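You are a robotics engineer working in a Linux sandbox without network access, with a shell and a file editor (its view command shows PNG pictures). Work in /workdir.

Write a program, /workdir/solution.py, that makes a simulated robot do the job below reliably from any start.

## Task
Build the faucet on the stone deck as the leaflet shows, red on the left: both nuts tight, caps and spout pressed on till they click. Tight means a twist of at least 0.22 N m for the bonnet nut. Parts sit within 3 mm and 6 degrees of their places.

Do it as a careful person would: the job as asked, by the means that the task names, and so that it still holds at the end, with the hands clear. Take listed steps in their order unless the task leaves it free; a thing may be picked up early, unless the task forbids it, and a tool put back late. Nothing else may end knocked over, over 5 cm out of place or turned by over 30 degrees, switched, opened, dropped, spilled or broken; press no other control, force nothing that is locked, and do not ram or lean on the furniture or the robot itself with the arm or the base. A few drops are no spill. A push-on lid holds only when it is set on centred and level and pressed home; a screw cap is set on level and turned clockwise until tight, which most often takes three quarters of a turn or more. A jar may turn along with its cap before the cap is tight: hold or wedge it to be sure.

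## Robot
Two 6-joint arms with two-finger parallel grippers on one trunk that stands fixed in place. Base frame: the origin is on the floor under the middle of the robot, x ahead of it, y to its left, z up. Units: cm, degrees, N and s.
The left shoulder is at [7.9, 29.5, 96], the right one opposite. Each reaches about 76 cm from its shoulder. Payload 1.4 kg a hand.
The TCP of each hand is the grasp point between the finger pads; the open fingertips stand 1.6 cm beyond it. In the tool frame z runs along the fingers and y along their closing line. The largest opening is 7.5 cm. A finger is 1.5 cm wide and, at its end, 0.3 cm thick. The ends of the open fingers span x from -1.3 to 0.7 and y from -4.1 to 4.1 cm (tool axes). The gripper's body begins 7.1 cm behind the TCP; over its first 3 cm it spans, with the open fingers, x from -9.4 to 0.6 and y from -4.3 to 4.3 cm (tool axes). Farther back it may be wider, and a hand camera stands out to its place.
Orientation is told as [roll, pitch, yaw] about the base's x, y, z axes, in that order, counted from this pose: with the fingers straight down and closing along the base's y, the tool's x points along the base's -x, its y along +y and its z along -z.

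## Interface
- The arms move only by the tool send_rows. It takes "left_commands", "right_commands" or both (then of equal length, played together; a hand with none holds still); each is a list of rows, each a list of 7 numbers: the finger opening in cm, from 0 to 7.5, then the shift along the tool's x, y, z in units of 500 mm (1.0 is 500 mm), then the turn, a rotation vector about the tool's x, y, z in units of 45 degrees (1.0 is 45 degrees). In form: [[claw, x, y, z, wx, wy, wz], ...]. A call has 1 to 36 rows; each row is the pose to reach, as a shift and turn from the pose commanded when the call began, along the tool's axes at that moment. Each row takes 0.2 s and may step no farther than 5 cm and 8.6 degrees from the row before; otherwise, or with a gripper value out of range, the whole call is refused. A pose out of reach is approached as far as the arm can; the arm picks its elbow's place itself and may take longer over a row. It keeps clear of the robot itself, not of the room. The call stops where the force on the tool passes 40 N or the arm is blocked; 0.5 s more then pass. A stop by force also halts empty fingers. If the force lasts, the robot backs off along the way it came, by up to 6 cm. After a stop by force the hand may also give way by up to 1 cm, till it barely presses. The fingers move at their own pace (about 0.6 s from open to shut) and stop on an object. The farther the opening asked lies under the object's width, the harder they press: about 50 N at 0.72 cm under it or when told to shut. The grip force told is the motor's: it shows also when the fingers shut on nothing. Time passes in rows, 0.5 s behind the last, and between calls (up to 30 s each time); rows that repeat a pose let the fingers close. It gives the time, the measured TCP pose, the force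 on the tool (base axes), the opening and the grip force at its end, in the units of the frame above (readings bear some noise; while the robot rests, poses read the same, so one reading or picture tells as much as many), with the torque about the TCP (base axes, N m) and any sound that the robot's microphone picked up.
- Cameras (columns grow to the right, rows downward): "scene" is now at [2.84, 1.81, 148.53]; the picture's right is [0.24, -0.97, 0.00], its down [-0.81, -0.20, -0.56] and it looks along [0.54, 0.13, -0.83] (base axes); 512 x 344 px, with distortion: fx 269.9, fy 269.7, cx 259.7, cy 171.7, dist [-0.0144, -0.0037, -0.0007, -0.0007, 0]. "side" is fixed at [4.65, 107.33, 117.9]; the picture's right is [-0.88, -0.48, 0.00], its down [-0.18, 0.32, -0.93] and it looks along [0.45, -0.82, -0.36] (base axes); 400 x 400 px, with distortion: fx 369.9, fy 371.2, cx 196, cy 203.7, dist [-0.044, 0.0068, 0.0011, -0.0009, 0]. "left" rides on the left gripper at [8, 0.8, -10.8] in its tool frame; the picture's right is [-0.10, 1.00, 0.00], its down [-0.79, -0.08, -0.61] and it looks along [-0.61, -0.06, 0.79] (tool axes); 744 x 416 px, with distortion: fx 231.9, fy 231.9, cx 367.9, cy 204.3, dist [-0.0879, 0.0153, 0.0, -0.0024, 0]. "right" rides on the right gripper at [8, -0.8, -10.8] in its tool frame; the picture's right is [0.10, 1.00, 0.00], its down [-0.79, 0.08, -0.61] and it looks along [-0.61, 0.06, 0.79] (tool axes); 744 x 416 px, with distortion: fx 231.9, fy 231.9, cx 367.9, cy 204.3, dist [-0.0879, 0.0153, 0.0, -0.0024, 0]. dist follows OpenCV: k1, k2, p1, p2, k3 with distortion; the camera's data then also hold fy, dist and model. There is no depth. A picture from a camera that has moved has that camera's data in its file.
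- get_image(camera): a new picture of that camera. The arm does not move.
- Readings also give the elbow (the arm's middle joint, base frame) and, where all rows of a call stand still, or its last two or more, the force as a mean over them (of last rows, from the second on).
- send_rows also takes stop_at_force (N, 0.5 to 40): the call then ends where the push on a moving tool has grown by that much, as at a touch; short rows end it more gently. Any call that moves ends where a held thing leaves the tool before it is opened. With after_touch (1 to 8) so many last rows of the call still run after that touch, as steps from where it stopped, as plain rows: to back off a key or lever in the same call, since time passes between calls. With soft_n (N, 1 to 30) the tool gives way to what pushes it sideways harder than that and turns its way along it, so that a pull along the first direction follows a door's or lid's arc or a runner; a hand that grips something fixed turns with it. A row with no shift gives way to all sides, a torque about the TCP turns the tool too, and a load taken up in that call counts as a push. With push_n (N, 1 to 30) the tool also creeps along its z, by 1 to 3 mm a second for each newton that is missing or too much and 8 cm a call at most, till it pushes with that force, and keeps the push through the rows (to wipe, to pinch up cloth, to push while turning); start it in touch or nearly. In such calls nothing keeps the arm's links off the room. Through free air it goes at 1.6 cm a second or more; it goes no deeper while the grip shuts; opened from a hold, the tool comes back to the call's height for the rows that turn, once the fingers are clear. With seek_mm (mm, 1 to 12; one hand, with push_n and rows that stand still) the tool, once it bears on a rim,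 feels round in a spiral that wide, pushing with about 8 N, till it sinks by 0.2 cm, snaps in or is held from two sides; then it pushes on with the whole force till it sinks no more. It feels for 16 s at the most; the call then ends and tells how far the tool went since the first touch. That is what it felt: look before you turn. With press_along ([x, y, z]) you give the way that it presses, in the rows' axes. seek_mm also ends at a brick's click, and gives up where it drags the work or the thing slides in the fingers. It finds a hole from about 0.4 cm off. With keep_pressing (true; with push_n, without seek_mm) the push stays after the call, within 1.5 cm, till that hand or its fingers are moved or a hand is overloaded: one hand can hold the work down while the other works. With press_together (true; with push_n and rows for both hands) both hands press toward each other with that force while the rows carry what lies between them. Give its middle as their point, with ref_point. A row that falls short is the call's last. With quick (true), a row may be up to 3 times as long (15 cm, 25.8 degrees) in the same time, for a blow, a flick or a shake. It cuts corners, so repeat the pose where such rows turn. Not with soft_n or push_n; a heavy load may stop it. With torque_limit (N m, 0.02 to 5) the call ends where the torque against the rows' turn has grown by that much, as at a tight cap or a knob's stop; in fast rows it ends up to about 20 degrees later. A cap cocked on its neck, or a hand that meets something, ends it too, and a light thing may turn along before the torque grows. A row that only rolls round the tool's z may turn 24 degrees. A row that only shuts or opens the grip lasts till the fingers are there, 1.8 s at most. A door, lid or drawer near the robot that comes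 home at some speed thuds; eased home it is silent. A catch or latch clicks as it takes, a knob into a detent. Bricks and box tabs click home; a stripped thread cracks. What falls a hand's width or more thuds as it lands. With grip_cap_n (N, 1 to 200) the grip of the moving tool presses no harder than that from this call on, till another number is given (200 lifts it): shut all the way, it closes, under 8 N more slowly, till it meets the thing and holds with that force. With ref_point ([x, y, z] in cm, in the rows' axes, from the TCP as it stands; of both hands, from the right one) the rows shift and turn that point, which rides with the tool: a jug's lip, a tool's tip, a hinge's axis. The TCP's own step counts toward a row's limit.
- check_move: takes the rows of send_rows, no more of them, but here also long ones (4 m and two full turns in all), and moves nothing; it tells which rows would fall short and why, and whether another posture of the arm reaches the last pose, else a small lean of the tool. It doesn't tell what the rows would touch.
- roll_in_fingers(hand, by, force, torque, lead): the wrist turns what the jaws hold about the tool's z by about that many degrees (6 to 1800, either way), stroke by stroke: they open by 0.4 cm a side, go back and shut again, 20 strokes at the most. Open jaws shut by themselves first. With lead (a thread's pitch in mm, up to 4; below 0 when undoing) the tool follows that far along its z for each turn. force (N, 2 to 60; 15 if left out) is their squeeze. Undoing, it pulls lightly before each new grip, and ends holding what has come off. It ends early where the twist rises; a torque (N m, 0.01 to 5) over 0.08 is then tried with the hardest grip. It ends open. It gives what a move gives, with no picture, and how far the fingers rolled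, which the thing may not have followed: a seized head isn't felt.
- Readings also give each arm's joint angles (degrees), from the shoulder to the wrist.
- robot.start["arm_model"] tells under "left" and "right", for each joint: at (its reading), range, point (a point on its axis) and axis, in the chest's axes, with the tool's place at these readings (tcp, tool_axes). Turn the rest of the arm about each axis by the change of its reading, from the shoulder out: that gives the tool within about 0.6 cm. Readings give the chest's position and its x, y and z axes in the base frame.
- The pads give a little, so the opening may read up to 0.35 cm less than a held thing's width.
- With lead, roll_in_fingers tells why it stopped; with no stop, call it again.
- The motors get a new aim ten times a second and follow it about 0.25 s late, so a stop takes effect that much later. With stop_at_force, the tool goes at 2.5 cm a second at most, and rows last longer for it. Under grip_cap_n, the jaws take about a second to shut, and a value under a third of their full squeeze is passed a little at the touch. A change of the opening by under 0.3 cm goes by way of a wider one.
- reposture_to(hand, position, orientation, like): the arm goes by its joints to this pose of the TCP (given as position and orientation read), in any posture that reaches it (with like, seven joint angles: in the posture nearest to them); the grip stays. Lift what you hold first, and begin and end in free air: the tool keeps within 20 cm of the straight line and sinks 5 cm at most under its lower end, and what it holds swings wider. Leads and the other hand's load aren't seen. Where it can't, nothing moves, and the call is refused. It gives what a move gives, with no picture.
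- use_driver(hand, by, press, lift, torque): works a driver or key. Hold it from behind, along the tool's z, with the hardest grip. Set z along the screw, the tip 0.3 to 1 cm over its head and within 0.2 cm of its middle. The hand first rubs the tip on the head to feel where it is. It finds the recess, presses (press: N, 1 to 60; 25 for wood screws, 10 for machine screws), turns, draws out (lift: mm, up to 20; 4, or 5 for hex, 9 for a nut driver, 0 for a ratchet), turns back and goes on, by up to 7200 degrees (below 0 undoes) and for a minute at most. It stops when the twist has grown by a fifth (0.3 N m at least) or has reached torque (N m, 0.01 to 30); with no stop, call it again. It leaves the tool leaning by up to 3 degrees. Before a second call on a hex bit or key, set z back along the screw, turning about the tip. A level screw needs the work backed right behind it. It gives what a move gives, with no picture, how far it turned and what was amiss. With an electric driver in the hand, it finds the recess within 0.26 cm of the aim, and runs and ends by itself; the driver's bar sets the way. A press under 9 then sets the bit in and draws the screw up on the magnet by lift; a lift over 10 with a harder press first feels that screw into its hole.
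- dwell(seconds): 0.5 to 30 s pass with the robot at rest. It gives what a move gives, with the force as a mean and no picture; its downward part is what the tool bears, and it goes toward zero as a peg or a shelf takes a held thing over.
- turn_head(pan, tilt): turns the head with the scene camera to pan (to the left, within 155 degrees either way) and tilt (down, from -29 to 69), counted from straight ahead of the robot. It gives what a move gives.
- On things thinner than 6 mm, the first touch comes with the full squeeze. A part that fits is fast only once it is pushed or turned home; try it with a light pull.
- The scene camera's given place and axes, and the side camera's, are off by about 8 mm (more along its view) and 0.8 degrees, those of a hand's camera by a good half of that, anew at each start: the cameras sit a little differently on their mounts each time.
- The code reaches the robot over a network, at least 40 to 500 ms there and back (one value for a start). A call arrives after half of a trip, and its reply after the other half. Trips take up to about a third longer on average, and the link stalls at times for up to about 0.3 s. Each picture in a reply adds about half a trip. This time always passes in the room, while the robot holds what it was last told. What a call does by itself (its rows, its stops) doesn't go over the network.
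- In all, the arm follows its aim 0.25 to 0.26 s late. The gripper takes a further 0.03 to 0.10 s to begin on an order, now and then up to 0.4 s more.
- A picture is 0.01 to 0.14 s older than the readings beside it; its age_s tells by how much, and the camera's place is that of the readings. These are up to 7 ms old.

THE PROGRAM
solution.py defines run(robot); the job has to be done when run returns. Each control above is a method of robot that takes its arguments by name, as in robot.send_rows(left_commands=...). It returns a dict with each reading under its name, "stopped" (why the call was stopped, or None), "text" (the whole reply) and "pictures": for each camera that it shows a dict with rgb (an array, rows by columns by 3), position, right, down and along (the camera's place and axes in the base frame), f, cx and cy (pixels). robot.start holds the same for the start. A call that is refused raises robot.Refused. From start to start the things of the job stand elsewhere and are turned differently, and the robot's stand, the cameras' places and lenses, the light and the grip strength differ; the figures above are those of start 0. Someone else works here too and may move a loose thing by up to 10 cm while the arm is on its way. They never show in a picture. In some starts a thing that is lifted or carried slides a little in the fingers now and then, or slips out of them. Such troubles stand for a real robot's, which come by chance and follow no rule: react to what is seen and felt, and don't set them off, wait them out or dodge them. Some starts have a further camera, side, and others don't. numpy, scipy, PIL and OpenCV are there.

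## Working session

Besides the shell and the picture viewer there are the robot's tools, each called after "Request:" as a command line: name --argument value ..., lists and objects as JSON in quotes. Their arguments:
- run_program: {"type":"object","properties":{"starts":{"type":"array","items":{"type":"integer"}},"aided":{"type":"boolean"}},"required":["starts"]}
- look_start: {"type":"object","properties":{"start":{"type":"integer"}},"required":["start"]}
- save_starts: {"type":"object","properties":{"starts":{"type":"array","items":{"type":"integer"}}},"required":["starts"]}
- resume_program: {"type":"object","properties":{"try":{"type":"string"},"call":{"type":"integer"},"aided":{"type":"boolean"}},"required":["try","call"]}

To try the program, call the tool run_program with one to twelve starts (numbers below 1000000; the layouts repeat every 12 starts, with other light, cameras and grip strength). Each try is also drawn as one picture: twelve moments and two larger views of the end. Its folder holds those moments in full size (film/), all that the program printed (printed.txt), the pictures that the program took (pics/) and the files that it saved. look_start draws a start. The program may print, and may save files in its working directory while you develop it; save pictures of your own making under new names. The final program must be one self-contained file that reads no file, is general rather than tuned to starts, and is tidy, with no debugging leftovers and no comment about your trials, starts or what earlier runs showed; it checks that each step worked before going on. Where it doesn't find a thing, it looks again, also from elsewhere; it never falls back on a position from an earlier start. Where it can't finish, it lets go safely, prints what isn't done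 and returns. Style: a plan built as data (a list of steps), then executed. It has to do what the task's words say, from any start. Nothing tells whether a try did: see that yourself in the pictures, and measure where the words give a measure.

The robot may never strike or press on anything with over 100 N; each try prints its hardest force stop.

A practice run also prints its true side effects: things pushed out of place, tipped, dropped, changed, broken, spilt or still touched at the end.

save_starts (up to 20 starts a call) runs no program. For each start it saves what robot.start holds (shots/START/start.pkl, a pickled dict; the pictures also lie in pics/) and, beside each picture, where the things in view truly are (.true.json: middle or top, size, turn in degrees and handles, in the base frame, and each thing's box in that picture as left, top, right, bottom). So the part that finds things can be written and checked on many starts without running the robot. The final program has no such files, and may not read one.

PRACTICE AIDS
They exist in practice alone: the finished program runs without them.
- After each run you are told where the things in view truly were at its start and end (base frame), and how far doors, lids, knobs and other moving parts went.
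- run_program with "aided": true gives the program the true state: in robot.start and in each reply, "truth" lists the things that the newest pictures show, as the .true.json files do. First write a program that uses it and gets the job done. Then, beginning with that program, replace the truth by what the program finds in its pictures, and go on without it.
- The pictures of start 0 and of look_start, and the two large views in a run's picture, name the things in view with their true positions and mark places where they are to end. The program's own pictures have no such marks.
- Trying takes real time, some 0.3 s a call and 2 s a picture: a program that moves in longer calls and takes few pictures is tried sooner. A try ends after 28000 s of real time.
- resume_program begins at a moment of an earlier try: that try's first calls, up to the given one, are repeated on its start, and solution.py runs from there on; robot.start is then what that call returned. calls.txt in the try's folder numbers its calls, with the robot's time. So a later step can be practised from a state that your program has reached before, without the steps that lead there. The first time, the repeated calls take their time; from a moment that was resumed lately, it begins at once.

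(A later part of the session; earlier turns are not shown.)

```bash
cd /workdir; cat src/85_planning.py src/70_arm.py
```

```text
# ----------------------------------------------------------------------------------------------
# Planning: which arm takes a part in which way, and how the hand gets there.
# ----------------------------------------------------------------------------------------------

LEANS = (12, 22, 30, 36, 41, 45, 49, 52, 56, 60, 65, 71, 78)
SPIN_STEP = 7.5
SPINS = np.arange(0, 360, SPIN_STEP)
SPUN = np.array([upright(0, spin) for spin in SPINS])


@dataclass
class Hold:
    """An arm with its grip, spun about the part's axis. The open hand comes from above, or head on."""
    side: str
    grip: Grip
    spin: float
    head_on: bool = False

    def hand(self, part, back=0.0):
        pose = part @ upright(0, self.spin) @ self.grip.pose
        return shifted(pose, back * self.way(pose))

    def way(self, hand):
        return -hand[:3, 2] if self.head_on else Z

    def clear(self, thing, part):
        """How far back along that way the fingers are clear of the thing, which has the pose part."""
        top = apply(part, thing.kind.shape.skin)[:, 2].max()
        return 1 + (thing.kind.radius + 1 if self.head_on else top - apply(self.hand(part), FINGER_END)[2])


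def grips_for(thing):
    grips = [replace(grip, lean=lean) for grip in thing.kind.grips for lean in LEANS]
    for waist, bite in itertools.product(thing.kind.waists if thing.fallen else (), (0.25, 0.55, 0.9)):
        if waist.width / 6 < bite < waist.width / 1.5:
            grips += [replace(waist, lean=lean, bite=bite, cost=waist.cost + 4 - 2 * bite) for lean in range(-175, 180, 10)]
    return grips


def clearances(obstacles, side, poses, balls):
    """For each pose of the hand and each of its balls: the room to the obstacles, and the height over the bench.
    The last ball also stands for the rest of the arm."""
    poses = np.array(poses)
    points = balls[:, :3] @ poses[:, :3, :3].transpose(0, 2, 1) + poses[:, None, :3, 3]
    room = obstacles.distance(points) - balls[:, 3]
    room[:, -1] = np.minimum(room[:, -1], obstacles.distance(links(side, poses)).min(1) - LINK_RADIUS)
    return room, points[..., 2] - balls[:, 3] - BENCH_Z


class Site:
    """A pose of a part, and what it costs to hold it there and up to rise over it: by side, grip and spin.
    The costs begin as the arms' strain; the want of room is added for those that are examined."""

    def __init__(self, scene, thing, grips, pose, taking, rise=1.5):
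        self.scene, self.thing, self.grips, self.pose, self.taking = scene, thing, grips, pose, taking
        self.floor = scene.floor(apply(pose, Z * thing.kind.height / 2), slab=False) - BENCH_Z
        self.examined = {}
        hands = pose @ SPUN @ np.array([grip.pose for grip in grips])[:, None]
        lowest = (hands[..., 2, :3] @ HAND_CORNERS.T).min(-1) + hands[..., 2, 3] - BENCH_Z
        costs = 0.8 * np.arccos(np.clip(-hands[..., 2, 2], -1, 1)) ** 2 + 4 * abs(hands[..., 2, 1])
        costs[(lowest < self.floor - 0.3) | (abs(hands[..., 2, 1]) > 0.5)] = np.inf
        for row, grip in zip(costs, grips):
            row += taking * grip.cost
            if taking and grip.spins:
                row[~np.isin(SPINS, grip.spins)] = np.inf
        self.costs, fit = np.array([costs, costs]), np.isfinite(costs)
        for table, side in zip(self.costs, SIDES):
            table[fit] += np.maximum(strain(side, hands[fit]), strain(side, frame(Z * rise) @ hands[fit]))

    @cached_property
    def others(self):
        return self.scene.solids([self.thing], lambda other, foot: other.kind.large or norm(foot - self.pose[:3, 3]) < 38)

    @cached_property
    def own(self):
        return self.thing.shape.moved(self.pose)

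    def examine(self, index):
        """The hold at this index, with its cost made final."""
        if index not in self.examined:
            side, grip = SIDES[index[0]], self.grips[index[1]]
            holds = [Hold(side, grip, SPINS[index[2]], head_on) for head_on in (False, True)]
            costs = [self.crowding(holds[0], self.others, grip.width, (grip.width + grip.opening) / 2, grip.opening, brush=0.25)]
            if grip.bite and clearances(self.own, side, [holds[0].hand(self.pose)], hand_balls(side, grip.width))[0].min() < -0.15:
                costs = [np.inf]
            if (self.taking or grip.bite) and np.isfinite(costs[0]):
                costs = [costs[0] + self.crowding(holds[0], self.own, grip.opening),
                         costs[0] + self.crowding(holds[1], self.own + self.others, grip.opening) + 0.3]
            self.costs[index] += min(costs)
            self.examined[index] = holds[np.argmin(costs)]
        return self.examined[index]

    def crowding(self, hold, obstacles, *gaps, brush=0.0):
        """What the want of room costs. As a last resort the hand may brush the obstacles by so much."""
        balls, poses = hand_balls(hold.side, *gaps), np.array([hold.hand(self.pose, back) for back in (0, 1, 2.2, 3.6, 5.2, 7)])
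        room, height = clearances(obstacles, hold.side, poses, balls)
        room, height, tips = room.min(0), height.min(0) - self.floor, balls[:, 2] > -1.5
        rest = min(room[~tips].min(), height[~tips].min())
        clear = shifted(hold.hand(self.pose, hold.clear(self.thing, self.pose) + 2.5), -1.5 * outward(hold.side, self.pose[:3, 3]))
        if room[tips].min() < 0.03 - brush or height[tips].min() < -0.12 or rest < 0.1 - brush:
            return np.inf
        if leeway(solve(hold.side, np.array([*poses, clear]))[0]).min() < 3:
            return np.inf
        return 6 * max(0.8 - room[tips].min(), 0) ** 2 + 2 * max(1.3 - rest, 0) ** 2 + 8 * (min(room[tips].min(), rest) < 0.03)


def cheapest(totals, needs, bound):
    """The cheapest entry of a table of costs whose first axes are side and grip, examining only what it must.
    totals gives a part of the table, needs the sites and indices that an entry rests on."""
    table = totals(...)
    while table.min() < bound:
        entry = np.unravel_index(table.argmin(), table.shape)
        fresh = [(site, index) for site, index in needs(*entry) if index not in site.examined]
        if not fresh:
            return table.min(), entry, [site.examine(index) for site, index in needs(*entry)]
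        fresh[0][0].examine(fresh[0][1])
        table[entry[:2]] = totals(entry[:2])
    return np.inf, None, [None, None]


def best_carry(source, target, misfit, bound=40):
    """The cheapest holds at the two sites with one arm and grip. misfit is the cost by the change of spin."""
    turned = misfit[(np.arange(len(SPINS)) - np.arange(len(SPINS))[:, None]) % len(SPINS)]
    cost, _, holds = cheapest(lambda where: source.costs[where][..., None] + 1.3 * target.costs[where][..., None, :] + turned,
                              lambda side, grip, i, j: [(source, (side, grip, i)), (target, (side, grip, j))], min(bound, 40))
    return cost, *holds


def misfits(kind, swivels=False):
    """What it costs to set a part down turned by each spin from the way it should be."""
    off = abs(wrap(SPINS, kind.period)) if kind.period else 0 * SPINS
    return np.where(off < 1, 0, 5 + off / 40 if swivels else np.inf)


def free_spots(scene, thing):
    """Open places on the slab and on or between the trays, where a part can be put down: the roomiest first."""
    spots = grid(*WORK_AREA, 1.5).reshape(-1, 3)
    corners = [apply(scene.pose(other), (*((SLAB_HALF if other is scene.deck else TRAY_HALF) - 3) * signs, 0))[:2]
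               for other in scene.known([scene.deck, *scene.trays]) for signs in itertools.product((-1, 1), repeat=2)]
    spots = spots[(np.c_[spots[:, :2], np.ones(len(spots))] @ ConvexHull(corners).equations.T).max(1) < 0]
    spots[:, 2] = scene.floor(spots)
    around = scene.floor(spots[:, None] + (thing.kind.radius + 1) * SPUN[::6, :3, 0])
    spots = spots[(around == spots[:, 2:]).all(1)]
    room, chosen = scene.room(spots, scene.solids([thing])) - thing.kind.radius, []
    while room.max(initial=0) > 1.5:
        chosen.append(spots[room.argmax()])
        room[norm(spots - chosen[-1]) < 7] = 0
    return chosen


@dataclass(eq=False)
class Stop:
    """A place on a part's way: where it is let go, and where it is then taken up again."""
    put: Site
    take: Site
    rest: np.ndarray
    cost: float


def stops_for(scene, thing, grips):
    """The ways to put a part down on the bench. A fallen one may also be laid down, or let go tilted."""
    kind, others = thing.kind, scene.solids([thing])
    ways = [(rest, 0) for rest in kind.rests if rest is UPRIGHT or thing.fallen and Thing(kind, rest).lying]
    ways += [(UPRIGHT, tilt) for tilt in kind.tilts if thing.fallen]
    for spot in free_spots(scene, thing):
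        standing = Site(scene, thing, grips, frame(spot), True)
        for rest, tilt in ways:
            level = rest is UPRIGHT and not tilt
            for yaw in np.arange(0, kind.period or 1, 15) if level else np.arange(0, 360, 30):
                pose = upright(spot, yaw) @ frame(R=turn(Y * tilt)) @ rest
                pose[2, 3] += spot[2] - apply(pose, kind.shape.skin)[:, 2].min()
                skin = apply(pose, kind.shape.skin)
                if (scene.floor(skin) == spot[2]).all() and scene.room(skin * (1, 1, 0) + Z * spot[2], others).min() > 1:
                    same = rest is UPRIGHT and not kind.period
                    take = standing if same else Site(scene, thing, grips, upright(spot, yaw) @ rest, True)
                    yield Stop(Site(scene, thing, grips, pose, False), take, rest, 3 if level else 5 + tilt / 20)


@dataclass
class Leg:
    """One carry of a part: to its seat, or else to a stop on the way."""
    cost: float
    take: Hold
    put: Hold
    stop: Stop = None


def plan_leg(scene, thing, pose, seat, rise):
    """The next carry of a part from this pose toward its seat. It makes stops if that is easier, or the only way."""
    def least(site, onward):
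        return (site.costs.min(-1) + onward).min()

    def search(source, depth, bound):
        best = Leg(*best_carry(source, target, misfits(thing.kind, thing.kind is SPOUT), bound))
        hopes = {stop: least(source, arriving[stop]) + to_go[depth - 1][stop] for stop in stops} if depth else {}
        for stop in sorted(hopes, key=hopes.get)[:30]:
            room = min(best.cost, bound) - stop.cost - to_go[depth - 1][stop]
            cost, take, put = best_carry(source, stop.put, misfits(thing.kind), room)
            if take:
                cost += stop.cost + search(stop.take, depth - 1, min(best.cost, bound) - cost - stop.cost).cost
                best = min(best, Leg(cost, take, put, stop), key=lambda leg: leg.cost)
        return best

    grips = grips_for(thing)
    start = Site(scene, thing, grips, pose, True, 1.5 + thing.kind.sunk * thing.on_stand)
    target = Site(scene, thing, grips, seat, False, rise)
    leg = search(start, 0, 40)
    if leg.cost > 9 and examine_best(start):
        stops = list(stops_for(scene, thing, grips))
        arriving = {stop: 1.3 * stop.put.costs.min(-1) + stop.cost for stop in stops}
        onward, to_go = 1.3 * target.costs.min(-1), []
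        for depth in range(1, 4 if thing.fallen else 2):
            to_go.append({stop: least(stop.take, onward) for stop in stops})
            onward = np.min([onward] + [arriving[stop] + to_go[-1][stop] for stop in stops], axis=0)
            if depth == 1 or not leg.take:
                leg = search(start, depth, 40 + 20 * depth)
    if leg.take and not leg.take.grip.bite:
        leg.put = replace(leg.put, head_on=leg.take.head_on)
    return leg if leg.take else None


def examine_best(site, bound=40):
    """The easiest hold at a site, if there is one."""
    return cheapest(lambda where: site.costs[where].copy(), lambda *index: [(site, index)], bound)[2][0]


@dataclass
class Hook:
    """Shut fingertips, turned on edge, that reach into the top of a part and so far past its axis."""
    side: str
    lean: float
    roll: float
    aside: float
    past: float

    def hand(self, top):
        out = outward(self.side, top)
        R = leaning(heading(out) + self.aside, self.lean) @ turn(Z * self.roll)
        return frame(top + self.past * out - R @ FINGER_END, R)


def plan_drag(scene, thing, seat, rise):
    """A hook, and the easiest slide with it that takes a part to where it can be gripped."""
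    def path(slide):
        return np.linspace(0 * Z, slide, math.ceil(norm(slide)) + 1)

    def cost_of(hook, slide):
        start = hook.hand(top)
        poses = np.array([shifted(start, step) for step in (Z * 2, *path(slide)[::2], slide)])
        cost = strain(hook.side, poses).max() + max(hook.lean - 60, 0) / 8 + (90 - abs(hook.roll)) / 30 - 5 * hook.past
        room = np.minimum(*clearances(others, hook.side, poses, hand_balls(hook.side, 0.0))).min() if cost < np.inf else 0
        return cost + 2 * max(1.5 - room, 0) ** 2 if room > 0.1 else np.inf

    def options():
        for end_cost, site, slide in sorted(ends, key=lambda end: end[0]):
            if examine_best(site, 20):
                cost, hook = min(((cost_of(hook, slide), hook) for hook in hooks), key=lambda pair: pair[0])
                if cost < np.inf and plan_leg(scene, thing, site.pose, seat, rise):
                    yield site.costs.min() + norm(slide) / 10 + cost, hook, slide + unit(slide)

    foot, grips = scene.foot(thing), grips_for(thing)
    others = scene.solids([thing], lambda other, place: norm(place - foot) < 45)
    top, least_room = foot + Z * thing.kind.height, min(thing.kind.radius + 0.2, scene.room(foot, others) - 0.1)
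    choices = itertools.product(SIDES, (45, 55, 61, 65, 69, 74), (90, -90, 50, -50), range(-21, 22, 7), (0.4, 0.0))
    hooks = sorted(itertools.starmap(Hook, choices), key=lambda hook: cost_of(hook, 0 * Z))[:60]
    hooks, ends = [hook for hook in hooks if cost_of(hook, 0 * Z) < np.inf], []
    for x, y in itertools.product((*np.arange(-0.5, -3, -0.5), *range(-3, -16, -2)), range(-24, 25, 2)) if hooks else ():
        slide = np.array([x, y, 0.0])
        if norm(slide) > 2 and not np.ptp(scene.floor(foot + path(slide))) and scene.room(foot + path(slide), others).min() > least_room:
            site = Site(scene, thing, grips, frame(foot + slide), True)
            ends.append((site.costs.min() + norm(slide) / 10, site, slide))
    return min(itertools.islice(options(), 8), key=lambda option: option[0], default=(None, None, None))[1:]


def plan_stroke(scene, thing, wanted):
    """A hold on a part that sits on its post, and how much of the wanted turn can be made from it."""
    pose = scene.pose(thing)
    source, swept = (Site(scene, thing, grips_for(thing), pose, taking) for taking in (True, False))
    steps = np.arange(round(min(abs(wanted), 120) / SPIN_STEP) + 1)
    passed = (np.arange(len(SPINS))[:, None] + int(np.sign(wanted)) * steps) % len(SPINS)
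    shortfall = 5 * steps[-1] / (steps + 1e-3) + 2 * (steps < steps[-1])
    _, entry, holds = cheapest(
        lambda where: np.maximum(source.costs[where][..., None], np.maximum.accumulate(swept.costs[where][..., passed], -1)) + shortfall,
        lambda side, grip, i, k: [(source, (side, grip, i))] + [(swept, (side, grip, j)) for j in passed[i, k:0:-1]], 40)
    if entry and (entry[-1] < steps[-1] or abs(wanted) > 120):
        wanted = math.copysign(entry[-1] * SPIN_STEP, wanted)
    return holds[0], wanted


def plan_way(obstacles, side, start, goal, balls):
    """Straight stretches from start to goal that keep clear: as few and as low as will do. None if there are none."""
    def room(poses):
        return np.minimum(*clearances(obstacles, side, poses, balls)).min(1)

    ends, best = room([start, goal]), (-0.8, None)
    q_start, spare_start = solve(side, start)
    for back, by_home, rise in itertools.product((0, 6), (False, True), (None, 0, 3, 6, 10, 15, 21)):
        stops, level = [start @ frame(Z * -back), goal], max(start[2, 3], goal[2, 3]) + (rise or 0)
        if rise is not None:
            stops[1:1] = [within_reach(side, shifted(end, Z * (level - end[2, 3]))) if level > end[2, 3] + 0.5 else None for end in stops]
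        if by_home:
            stops.insert(len(stops) // 2, polar(side, heading(outward(side, (start + goal)[:3, 3] / 2)), 40, level, 25))
        stops = [start] * bool(back) + [stop for stop in stops if stop is not None]
        poses = np.array([pose for a, b in zip(stops, stops[1:]) for pose in line(a, b)])
        q, spare = solve(side, poses)
        if spare.min() > min(0.7, spare_start - 0.04) and leeway(q).min() > min(2, leeway(q_start) - 1):
            rooms, wanted = room(poses), np.minimum(*(end - 0.2 + 0.3 * norm((poses - pose)[:, :2, 3]) for end, pose in zip(ends, (start, goal))))
            if (rooms > np.minimum(wanted, 3.0)).all():
                return stops[1:]
            best = max(best, ((rooms - np.minimum(wanted, 1.8)).min(), stops[1:]), key=lambda option: option[0])
    return best[1]


def plan_watch(obstacles, shunned, side, points):
    """Two poses from which the hand's camera sees these points well, the nearer one last. They also keep off the shunned shape."""
    def is_good(i):
        hidden = (obstacles + (fingers(FULLY_OPEN) + PALM).moved(poses[i])).hides(points, cameras[i, :3, 3])
        return not hidden.any() and np.min(clearances(obstacles + shunned, side, poses[i:i + 1], hand_balls(side, FULLY_OPEN))) > 4

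    bearing = heading(outward(side, points[0]))
    choices = itertools.product(range(-40, 41, 8), range(28, 70, 4), (91, 95, 99), (10, 25, 40, 55), (-30, 0, 30))
    poses = np.array([frame(polar(side, bearing + aside, radius, height, 0)[:3, 3], leaning(bearing + aside + twist, lean))
                      for aside, radius, height, lean, twist in choices])
    poses = poses[strain(side, poses) < 3]
    cameras = poses @ CAMERA_MOUNT[side]
    rays = points - cameras[:, None, :3, 3]
    seen, ranges, nearest = rays @ cameras[:, :3, :3], norm(rays[:, 0]), {}
    shown = (abs(seen[..., :2]) < seen[..., 2:] * (1.1, 0.7)).all((1, 2))
    for i in sorted(np.flatnonzero(shown), key=ranges.item):
        sector = heading(rays[i, 0]) // 10
        if sector not in nearest and is_good(i):
            nearest[sector] = i
    if len(nearest) < 2:
        raise Mishap(f"the {side} hand finds no place to watch from")
    near, far = max(map(list, itertools.combinations(nearest.values(), 2)),
                    key=lambda pair: abs(cross(*rays[pair, 0])[2]) / ranges[pair].prod() ** 2)
    return poses[far], poses[near]


# ----------------------------------------------------------------------------------------------
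# An arm. Poses handed to it are true poses: it takes out what is known of its own errors.
# ----------------------------------------------------------------------------------------------

SLACK = 0.1  # what a move adds to a joint's error
FULLY_OPEN = 7.5
EASING = np.array([0.1, 0.3, 0.55, 0.8])  # the first and last rows' shares of the full speed: the links are springy


class Mishap(Exception):
    """Something went wrong that another try may mend."""


class Arm:
    UNKNOWNS = ("offset", "flex", "slack", "mount")

    def __init__(self, robot, belief, side):
        self.robot, self.belief, self.side = robot, belief, side
        self.q, self.sounds = np.zeros(6), []
        self.take(robot.start)
        self.aim, self.aim_lost, self.claw = self.read, False, min(self.gap, FULLY_OPEN)
        belief.fade((side, "offset"), 0.0, 1.3)
        belief.fade((side, "flex"), 0.0, 0.8)
        belief.assign((side, "mount"), belief.fixed(CAMERA_MOUNT[side]), spread(0.42, 0.33))

    def take(self, reply):
        side = self.side
        axes = Rotation.from_euler("xyz", reply[side + "_orientation"], degrees=True).as_matrix() @ FINGERS_DOWN
        self.moved_to(frame(reply[side + "_position"], axes))
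        self.gap, self.angles = reply[side + "_finger_gap"], reply[side + "_joint angles"]
        self.force, self.torque = np.array(reply[side + "_ft_force"]), np.array(reply[side + "_ft_torque"])
        self.listen(reply)

    def listen(self, reply):
        """Note the sounds of things that click on or off, with the time and the place of the hand."""
        for heard in re.findall("heard:(.*)", reply.get("text", "")):
            self.sounds += [(reply["time"], self.read[:3, 3], word) for word in re.findall("snap|pop", heard)]

    def moved_to(self, read):
        before, self.read, self.q = self.q, read, solve(self.side, read)[0]
        self.belief.fade((self.side, "slack"), math.exp(-norm(self.q - before) / 15), SLACK)

    def errors(self, q):
        """How the joints' errors at this posture follow from the unknowns."""
        offset, flex, slack = (self.belief.pick((self.side, name)) for name in self.UNKNOWNS[:3])
        return offset + gravity_load(*forward(self.side, q)[1:])[:, None] * flex + slack

    def hand(self, q=None):
        q = self.q if q is None else q
        errors = self.errors(q)
        pose, points, axes = forward(self.side, q + errors @ self.belief.mean)
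        return Estimate(pose, np.c_[np.radians(cross(points, axes)), axes].T @ errors)

    def shape(self):
        hand = self.hand().pose
        return (fingers(round(self.gap, 1)) + PALM + BEHIND_PALM).moved(hand) + tube(links(self.side, hand[None])[0], LINK_RADIUS)

    def joints_for(self, pose):
        q, spare = solve(self.side, pose)
        if spare < min(LEAST_SPARE, solve(self.side, self.hand().pose)[1] - 0.05):
            raise Mishap(f"the {self.side} arm would be stretched too far")
        return q - self.errors(q) @ self.belief.mean

    def play(self, aims, **options):
        """Send poses, as the motors count them, as rows. Tells why they were cut short, if they were."""
        for first in range(0, len(aims), 36):
            batch = aims[first:first + 36]
            steps = [inverse(self.aim) @ aim for aim in batch]
            rows = [[float(v) for v in (self.claw, *step[:3, 3] / 50, *turn_of(step[:3, :3]) / 45)] for step in steps]
            reply = self.robot.send_rows(**{self.side + "_commands": rows}, **options)
            self.take(reply)
            self.aim = batch[-1]
            if "push_n" in options:
                self.aim, self.aim_lost = frame(self.read[:3, 3], self.aim[:3, :3]), True
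            short = step_between(self.aim, self.read, self.aim[:3, 3])
            if reply["stopped"] or norm(short[:3]) > 2.0 or norm(short[3:]) > 8:
                self.aim, self.aim_lost = self.read, True
                return reply["stopped"] or f"the {self.side} hand fell short"
        return None

    def find_aim(self):
        """Rows count from the commanded pose. Where a stop or a push has left that unknown, set it anew."""
        if self.aim_lost:
            self.aim, self.aim_lost = self.read, False
            angles = Rotation.from_matrix(self.read[:3, :3] @ FINGERS_DOWN).as_euler("xyz", degrees=True)
            with contextlib.suppress(self.robot.Refused):
                self.take(self.robot.reposture_to(hand=self.side, position=self.read[:3, 3].tolist(),
                                                  orientation=angles.tolist(), like=self.angles))

    def follow(self, postures, pace=4.5, **options):
        """Pass through joint postures, easing off and in, at up to pace cm a row. A stretched arm needs time to settle."""
        postures = np.array([solve(self.side, self.aim)[0], *postures])
        aims = [forward(self.side, q)[0] for q in postures]
        steps = np.array([step_between(a, b, a[:3, 3]) for a, b in zip(aims, aims[1:])])
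        bends = abs(np.diff(postures[:, :3], axis=0)).max(1)
        marks = np.r_[0, np.cumsum(np.max([norm(steps[:, :3]) / pace, norm(steps[:, 3:]) / 8, bends / pace / 1.3], axis=0) + 1e-6)]
        for count in itertools.count(1):
            speeds = np.append(EASING, 1)[np.minimum(np.minimum(np.arange(count), np.arange(count)[::-1]), len(EASING))]
            if speeds.sum() >= marks[-1]:
                break
        passed = np.cumsum(speeds) / speeds.sum() * marks[-1]
        rows = np.transpose([np.interp(passed, marks, angles) for angles in postures.T])
        settling = int(min(marks[-1], 12 / max(solve(self.side, aims[-1])[1], 2)))
        return self.play([forward(self.side, q)[0] for q in rows] + aims[-1:] * settling, **options)

    def glide(self, goal, pace=2.5, **options):
        """Move in a straight line."""
        return self.follow([self.joints_for(pose) for pose in line(self.hand().pose, goal)], pace, **options)

    def nudge(self, shift, spin=(0, 0, 0), pivot=None, rows=1, rest=0, **options):
        """Move on from the present aim, so that the joints' trailing is kept as it is."""
        hand = self.hand().pose
        moved = [nudged(hand, np.r_[shift, spin] * min(k / rows, 1), hand[:3, 3] if pivot is None else pivot)
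                 for k in range(1, rows + rest + 1)]
        q_aim = solve(self.side, self.aim)[0] - self.joints_for(hand)
        return self.play([forward(self.side, q_aim + self.joints_for(pose))[0] for pose in moved], **options)

    def align(self, goal, pivot, rise, rows=3, **options):
        """Nudge the hand by what it lacks of the goal at the pivot. In height, though, it goes just by this rise."""
        step = step_between(self.hand().pose, goal, pivot)
        return self.nudge((*step[:2], rise), step[3:], pivot, rows, **options)

    def grip(self, claw, rows=1, **options):
        self.claw = claw
        return self.play([self.aim] * rows, **options)

    def downward(self, force):
        """The options that make a move press down."""
        return {"push_n": force, "press_along": (-self.hand().pose[2, :3]).tolist()}

    def press(self, force, rows, **options):
        return self.play([self.aim] * rows, **self.downward(force), **options)

    def look(self):
        """A picture from the hand. Its camera's place is the newest reading of the hand's."""
        reply = self.robot.get_image(camera=self.side)
        self.listen(reply)
        view = View(reply["pictures"][self.side])
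        self.moved_to(view.pose @ inverse(CAMERA_MOUNT[self.side]))
        return view
```

```bash
cd /workdir; cat src/30_things.py; cat dev/build.sh; cat dev/y2.py; cat dev/k2.py; cat dev/k5.py
```

```text
# ----------------------------------------------------------------------------------------------
# The things of the job. Each stands on its own origin with its axis along z.
# The deck's x runs to its back, its y to its left as seen from the front.
# ----------------------------------------------------------------------------------------------

BENCH_Z = 74.0
SLAB_HALF, SLAB_TOP = np.array([6.45, 15.95]), 6.6
POSTS = {"hot": (-1.0, 10.2), "cold": (-1.0, -10.2), "shank": (-1.0, 0.0), "guide": (3.8, 0.0)}
TRAY_HALF, TRAY_FLOOR, TRAY_RIM = np.array([16.0, 11.85]), 0.4, 1.0


def on_post(post, height):
    return frame((*POSTS[post], SLAB_TOP + height))


def deck():
    valve = lathe((0, 2.1, 1.4, 1.4, BRASS, "fh", 1.0))
    return (box((*-SLAB_HALF, SLAB_TOP - 1.9), (*SLAB_HALF, SLAB_TOP - 0.05), shown=True) + painted(SLAB_HALF, SLAB_TOP, WHITE)
            + box((-6, 11.5, 0), (6, 15.5, 4.6)) + box((-6, -15.5, 0), (6, -11.5, 4.6))
            + valve.moved(on_post("hot", 0)) + valve.moved(on_post("cold", 0))
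            + lathe((0, 5.55, 0.8, 0.8, BRASS, "f"), (5.55, 5.8, 0.8, 0.55, BARE, "h")).moved(on_post("shank", 0))
            + lathe((0, 3.1, 0.83, 0.83, BARE, "fh")).moved(on_post("guide", 0)))


def tray():
    """Only its rim: the floor counts as a part of the bench."""
    rims = []
    for yaw, (ahead, aside) in zip((0, 90, 180, 270), [TRAY_HALF, TRAY_HALF[::-1]] * 2):
        corners = list(itertools.product((ahead - 0.35, ahead), (0.5 - aside, aside - 0.5), (0, TRAY_RIM)))
        rims.append(block(apply(upright((0, 0, 0), yaw), corners), [(4, 6), (5, 7)]))
    return joined(rims) + painted(TRAY_HALF, TRAY_FLOOR, SKY)


def cartridge(colour):
    return lathe((0, 0.45, 0.98, 0.98, BARE, "f"), (0.45, 2.14, 0.98, 0.98, BARE, "f"), (2.14, 2.38, 1.31, 1.31, BARE, "fh"),
                 (2.38, 4.8, 0.8, 0.8, colour, "fh"), (4.8, 7.72, 0.43, 0.43, BRASS, "h"))


def index_cap(colour):
    return lathe((0, 0.85, 1.095, 1.095, BARE, "f"), (0.85, 1.2, 1.095, 1.095, BARE, "f"), (1.2, 1.46, 1.095, 0.89, colour, "h"))


def cross_handle():
    arm = lathe((1.0, 2.9, 0.49, 0.49, BARE, ""), (2.9, 3.23, 0.68, 0.68, BARE, "f"), (3.23, 3.36, 0.68, 0.57, BARE, "h"))
    arm = arm.moved(frame(Z * 1.35, turn(Y * 90))) + Shape(marks=[(x, 0, 2.18 if x < 1 else 1.85, WHITE) for x in (0.8, 1.8, 2.5)])
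    return lathe((0, 2.17, 1.16, 1.16, STEEL, "fh", 0.44)) + joined([arm.moved(upright(0, yaw)) for yaw in (0, 90, 180, 270)])


SPOUT_ARC = 4.17
AT_OUTLET = frame((-2 * SPOUT_ARC, 0, 0))


def spout():
    arc = [(SPOUT_ARC * (math.cos(a) - 1), 0, 8.77 + SPOUT_ARC * math.sin(a)) for a in np.linspace(0, np.pi, 11)]
    return (lathe((0, 3.9, 1.41, 1.41, BARE, "fh")) + tube([(0, 0, 3.9)] + arc, 1.06)
            + lathe((7.3, 8.9, 1.12, 1.12, BARE, "fh")).moved(AT_OUTLET))


@dataclass(frozen=True)
class Grip:
    """The fingers close across a part's axis, leaning from it."""
    tip: float  # how high over its foot their tips go
    width: float
    cost: float = 0.0  # how much less sure this is than the part's best grip
    spins: tuple = ()  # the only ways that the hand may be turned about the part's axis
    short: float = 0.0  # how far short of that axis the pads close
    lean: float = 0.0
    bite: float = 0.0  # for a fallen part: how far the tips pass its axis, which they do at the height tip

    @property
    def opening(self):
        return min(self.width + 1.8, FULLY_OPEN)

    @cached_property
    def pose(self):
        R = leaning(0, self.lean)
        if self.bite:
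            return frame(Z * self.tip - R @ (FINGER_END - Z * self.bite), R)
        return frame((-self.short, 0, self.tip + (R @ (PAD - FINGERTIP))[2]) - R @ PAD, R)


UPRIGHT = np.eye(4)


def upside_down(height):
    return frame(Z * height, turn(X * 180))


def on_its_side(middle, radius, slope=0.0, spin=0.0):
    return frame(Z * radius, turn(Y * (90 - slope))) @ upright(-Z * middle, spin)


@dataclass(frozen=True, eq=False)
class Kind:
    name: str
    shape: Shape
    height: float
    radius: float
    plain: float  # how well its shape matches a clear picture of it, with all its paints
    faint: float  # the least match that tells it from the background, with its fast paints alone
    grips: tuple = ()
    period: float = 0.0  # the turn that leaves it looking the same, or 0 if it is round
    stand: Shape = Shape()  # what it rests on or in till it is first taken
    raised: float = 0.0  # how high that stand holds it
    sunk: float = 0.0  # how far it has to rise to be free of that stand
    squeeze: float = 200.0  # the hardest grip that it takes, in N
    hollow: bool = False  # whether a fingertip finds a hold in its top
    rests: tuple = (UPRIGHT,)  # its poses over a floor that it has fallen on
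    waists: tuple = ()  # where it can be gripped then
    tilts: tuple = ()  # tilts from which it drops back on its foot

    @property
    def large(self):
        return self.radius > 5

    @property
    def has_stand(self):
        return len(self.stand.cones) > 0


SQUARELY = 0, 90, 180, 270
DECK = Kind("deck", deck(), 12.4, 6.5, 0.75, 0.42, period=360)
TRAY = Kind("tray", tray(), TRAY_RIM, 11.0, 0.7, 0.35, period=180)
RING = Kind("empty holder", lathe((0, 1.0, 1.6, 1.6, DARK, "fh", 1.09)), 1.0, 1.6, 0.8, 0.45)
RED_CARTRIDGE = Kind("red cartridge", cartridge(RED), 7.72, 1.3, 0.58, 0.38, (Grip(2.8, 1.6), Grip(5.4, 0.86, 1.5)),
                     rests=(UPRIGHT, on_its_side(3.86, 1.55, 8.5), on_its_side(3.86, 1.06, -9.3)),
                     waists=(Grip(3.8, 1.6), Grip(6.3, 0.86, 1.0)))
BLUE_CARTRIDGE = replace(RED_CARTRIDGE, name="blue cartridge", shape=cartridge(BLUE))
NUT = Kind("bonnet nut", lathe((0, 1.78, 1.845, 1.845, BRASS, "fh", 0.89)), 1.78, 1.85, 0.8, 0.45,
           (Grip(0.45, 3.65), Grip(0.85, 3.65, 2.0)), hollow=True,
           rests=(UPRIGHT, on_its_side(0.89, 1.845)), waists=(Grip(0.89, 3.65),), tilts=(22, 42))
TALL_BASE = Kind("tall base", lathe((0, 1.15, 2.72, 2.37, BARE, "f"), (1.15, 3.28, 2.37, 2.37, BARE, "h"),
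                                    (3.28, 4.68, 2.37, 1.36, STEEL, "h", 0.89)), 4.68, 2.72, 0.8, 0.34,
                 (Grip(1.35, 4.74), Grip(2.3, 4.74, 1.5), Grip(2.3, 4.74, 3.0, short=0.5)), hollow=True,
                 rests=(UPRIGHT, on_its_side(2.34, 2.46, -6), upside_down(4.68)), waists=(Grip(2.3, 4.74),), tilts=(18, 32))
HANDLE = Kind("cross handle", cross_handle(), 2.17, 2.4, 0.5, 0.24,
              (Grip(0.45, 6.72, 0.0, SQUARELY), Grip(1.15, 6.72, 3.0, SQUARELY)), period=90,
              rests=(UPRIGHT, upside_down(2.17)), waists=(Grip(1.35, 6.72, 0.0, SQUARELY),), tilts=(45, 65))
RED_CAP = Kind("red index cap", index_cap(RED), 1.46, 1.1, 0.75, 0.43, (Grip(0.35, 2.19), Grip(0.72, 2.19, 3.0)),
               rests=(UPRIGHT, on_its_side(0.73, 1.095), upside_down(1.46)), waists=(Grip(0.7, 2.19),), tilts=(20, 38))
BLUE_CAP = replace(RED_CAP, name="blue index cap", shape=index_cap(BLUE))
GASKET = Kind("gasket", lathe((0, 0.5, 2.75, 2.75, DARK, "fh", 0.835)), 0.5, 2.75, 0.8, 0.42,
              (Grip(-0.45, 5.45), Grip(0.02, 5.45, 5.0)),
              stand=lathe((-0.9, 0, 2.0, 2.0, BARE, "")), raised=0.9, squeeze=12.0)
LOW_BASE = Kind("low base", lathe((0, 1.2, 2.69, 2.69, BARE, "fh"), (1.2, 2.1, 2.69, 1.79, STEEL, "h", 0.83)),
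                2.1, 2.69, 0.8, 0.34, (Grip(0.3, 5.3), Grip(0.72, 5.3, 3.0), Grip(0.6, 5.3, 4.5, short=0.45)), hollow=True,
                rests=(UPRIGHT, on_its_side(1.05, 2.69), upside_down(2.1)), waists=(Grip(0.6, 5.3),), tilts=(35, 60))
ROD = Kind("lift rod", lathe((0, 9.4, 0.3, 0.3, BARE, "h")), 9.4, 1.16, 0.55, 0.38,
           (Grip(4.5, 0.6), Grip(6.5, 0.6, 0.3), Grip(7.8, 0.6, 2.0)), stand=lathe((0, 2.5, 1.16, 1.16, DARK, "fh")), sunk=2.5,
           rests=(on_its_side(4.7, 0.3),), waists=(Grip(5.6, 0.6), Grip(7.6, 0.6, 0.3)))
ROD_CAP = Kind("white rod cap", lathe((0, 1.04, 0.78, 0.78, BARE, "f"), (1.04, 1.98, 0.87, 0.87, WHITE, "f"),
                                      (1.98, 2.2, 0.87, 0.55, WHITE, "h")), 2.2, 0.87, 0.68, 0.23, (Grip(0.75, 1.7),),
               rests=(UPRIGHT, on_its_side(1.1, 0.87, 3)), waists=(Grip(1.4, 1.7),), tilts=(14, 25))
SPOUT = Kind("spout", spout(), 14.0, 1.41, 0.55, 0.27,
             (Grip(4.2, 2.12), Grip(8.8, 2.12, 0.5, (0,), 0.15), Grip(8.8, 2.12, 0.5, (180,), -0.15),
              Grip(10.6, 2.12, 2.0, (0,), 1.1), Grip(10.6, 2.12, 2.0, (180,), -1.1)), period=360,
             stand=lathe((0, 7.3, 1.0, 1.0, DARK, "f")).moved(AT_OUTLET) + lathe((0, 3.1, 0.75, 0.75, BARE, "")), sunk=3.5,
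             rests=(on_its_side(7, 1.3, -2, 90), on_its_side(7, 1.3, -2, -90)), waists=(Grip(5.8, 2.12), Grip(8.0, 2.12)))
PARTS = (RED_CARTRIDGE, BLUE_CARTRIDGE, NUT, NUT, TALL_BASE, TALL_BASE, HANDLE, HANDLE, RED_CAP, BLUE_CAP,
         GASKET, LOW_BASE, ROD, ROD_CAP, SPOUT)
#!/bin/bash
# usage: dev/build.sh extra.py ...   -> solution.py
cd /workdir && cat src/*.py "$@" > solution.py && python3 -m py_compile solution.py && wc -l solution.py
ONLY = lambda start, index, step: index in (0, 25, 27, 33, 34, 35, 36, 39, 43)
from lk import *
from p1 import desc
def state(run,i): return loads(open(f'/workdir/runs/{run}/state_{i}.pkl','rb').read())[0]
if __name__=='__main__':
    w=state('021_start8',15); sc=w.scene
    for t in sc.known(): print(t.kind.name, sc.foot(t), round(heading(sc.pose(t)[:3,0])))
    th=w.part(HANDLE,'hot'); print(sc.foot(th))
    s=Site(sc,th,grips_for(th),sc.pose(th),True)
    for i in np.argwhere(np.isfinite(s.costs)):
        i=tuple(i); c=s.costs[i]; h=s.examine(i); 
        balls=hand_balls(h.side,h.grip.width,h.grip.opening); poses=np.array([h.hand(s.pose,b) for b in (0,1,2.2,3.6,5.2,7)])
        room,height=clearances(s.others,h.side,poses,balls); k=np.unravel_index(room.argmin(),room.shape)
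        print(desc(h,s.pose),f'{c:.1f} {s.costs[i]:.1f} room {room.min():.2f} ball {balls[k[1]]} h {height.min():.2f}')
from k2 import *
for run,i,kind,post in [('021_start8',15,HANDLE,'hot'),('021_start1',13,TALL_BASE,'cold'),('021_start11',13,TALL_BASE,'cold'),('021_start11',27,LOW_BASE,'shank')]:
    w=state(run,i); sc=w.scene; th=w.part(kind,post); t0=time.process_time(); seat=SEATS[kind]; goal=w.on_axis(kind,post,seat.height),seat.entry+1-seat.height
    leg=plan_leg(sc,th,sc.pose(th),*goal)
    print(run,kind.name,sc.foot(th),leg and (leg.cost,leg.take.grip,desc(leg.take,sc.pose(th))), None if leg else plan_drag(sc,th,*goal),f'{time.process_time()-t0:.0f}s',flush=True)
```

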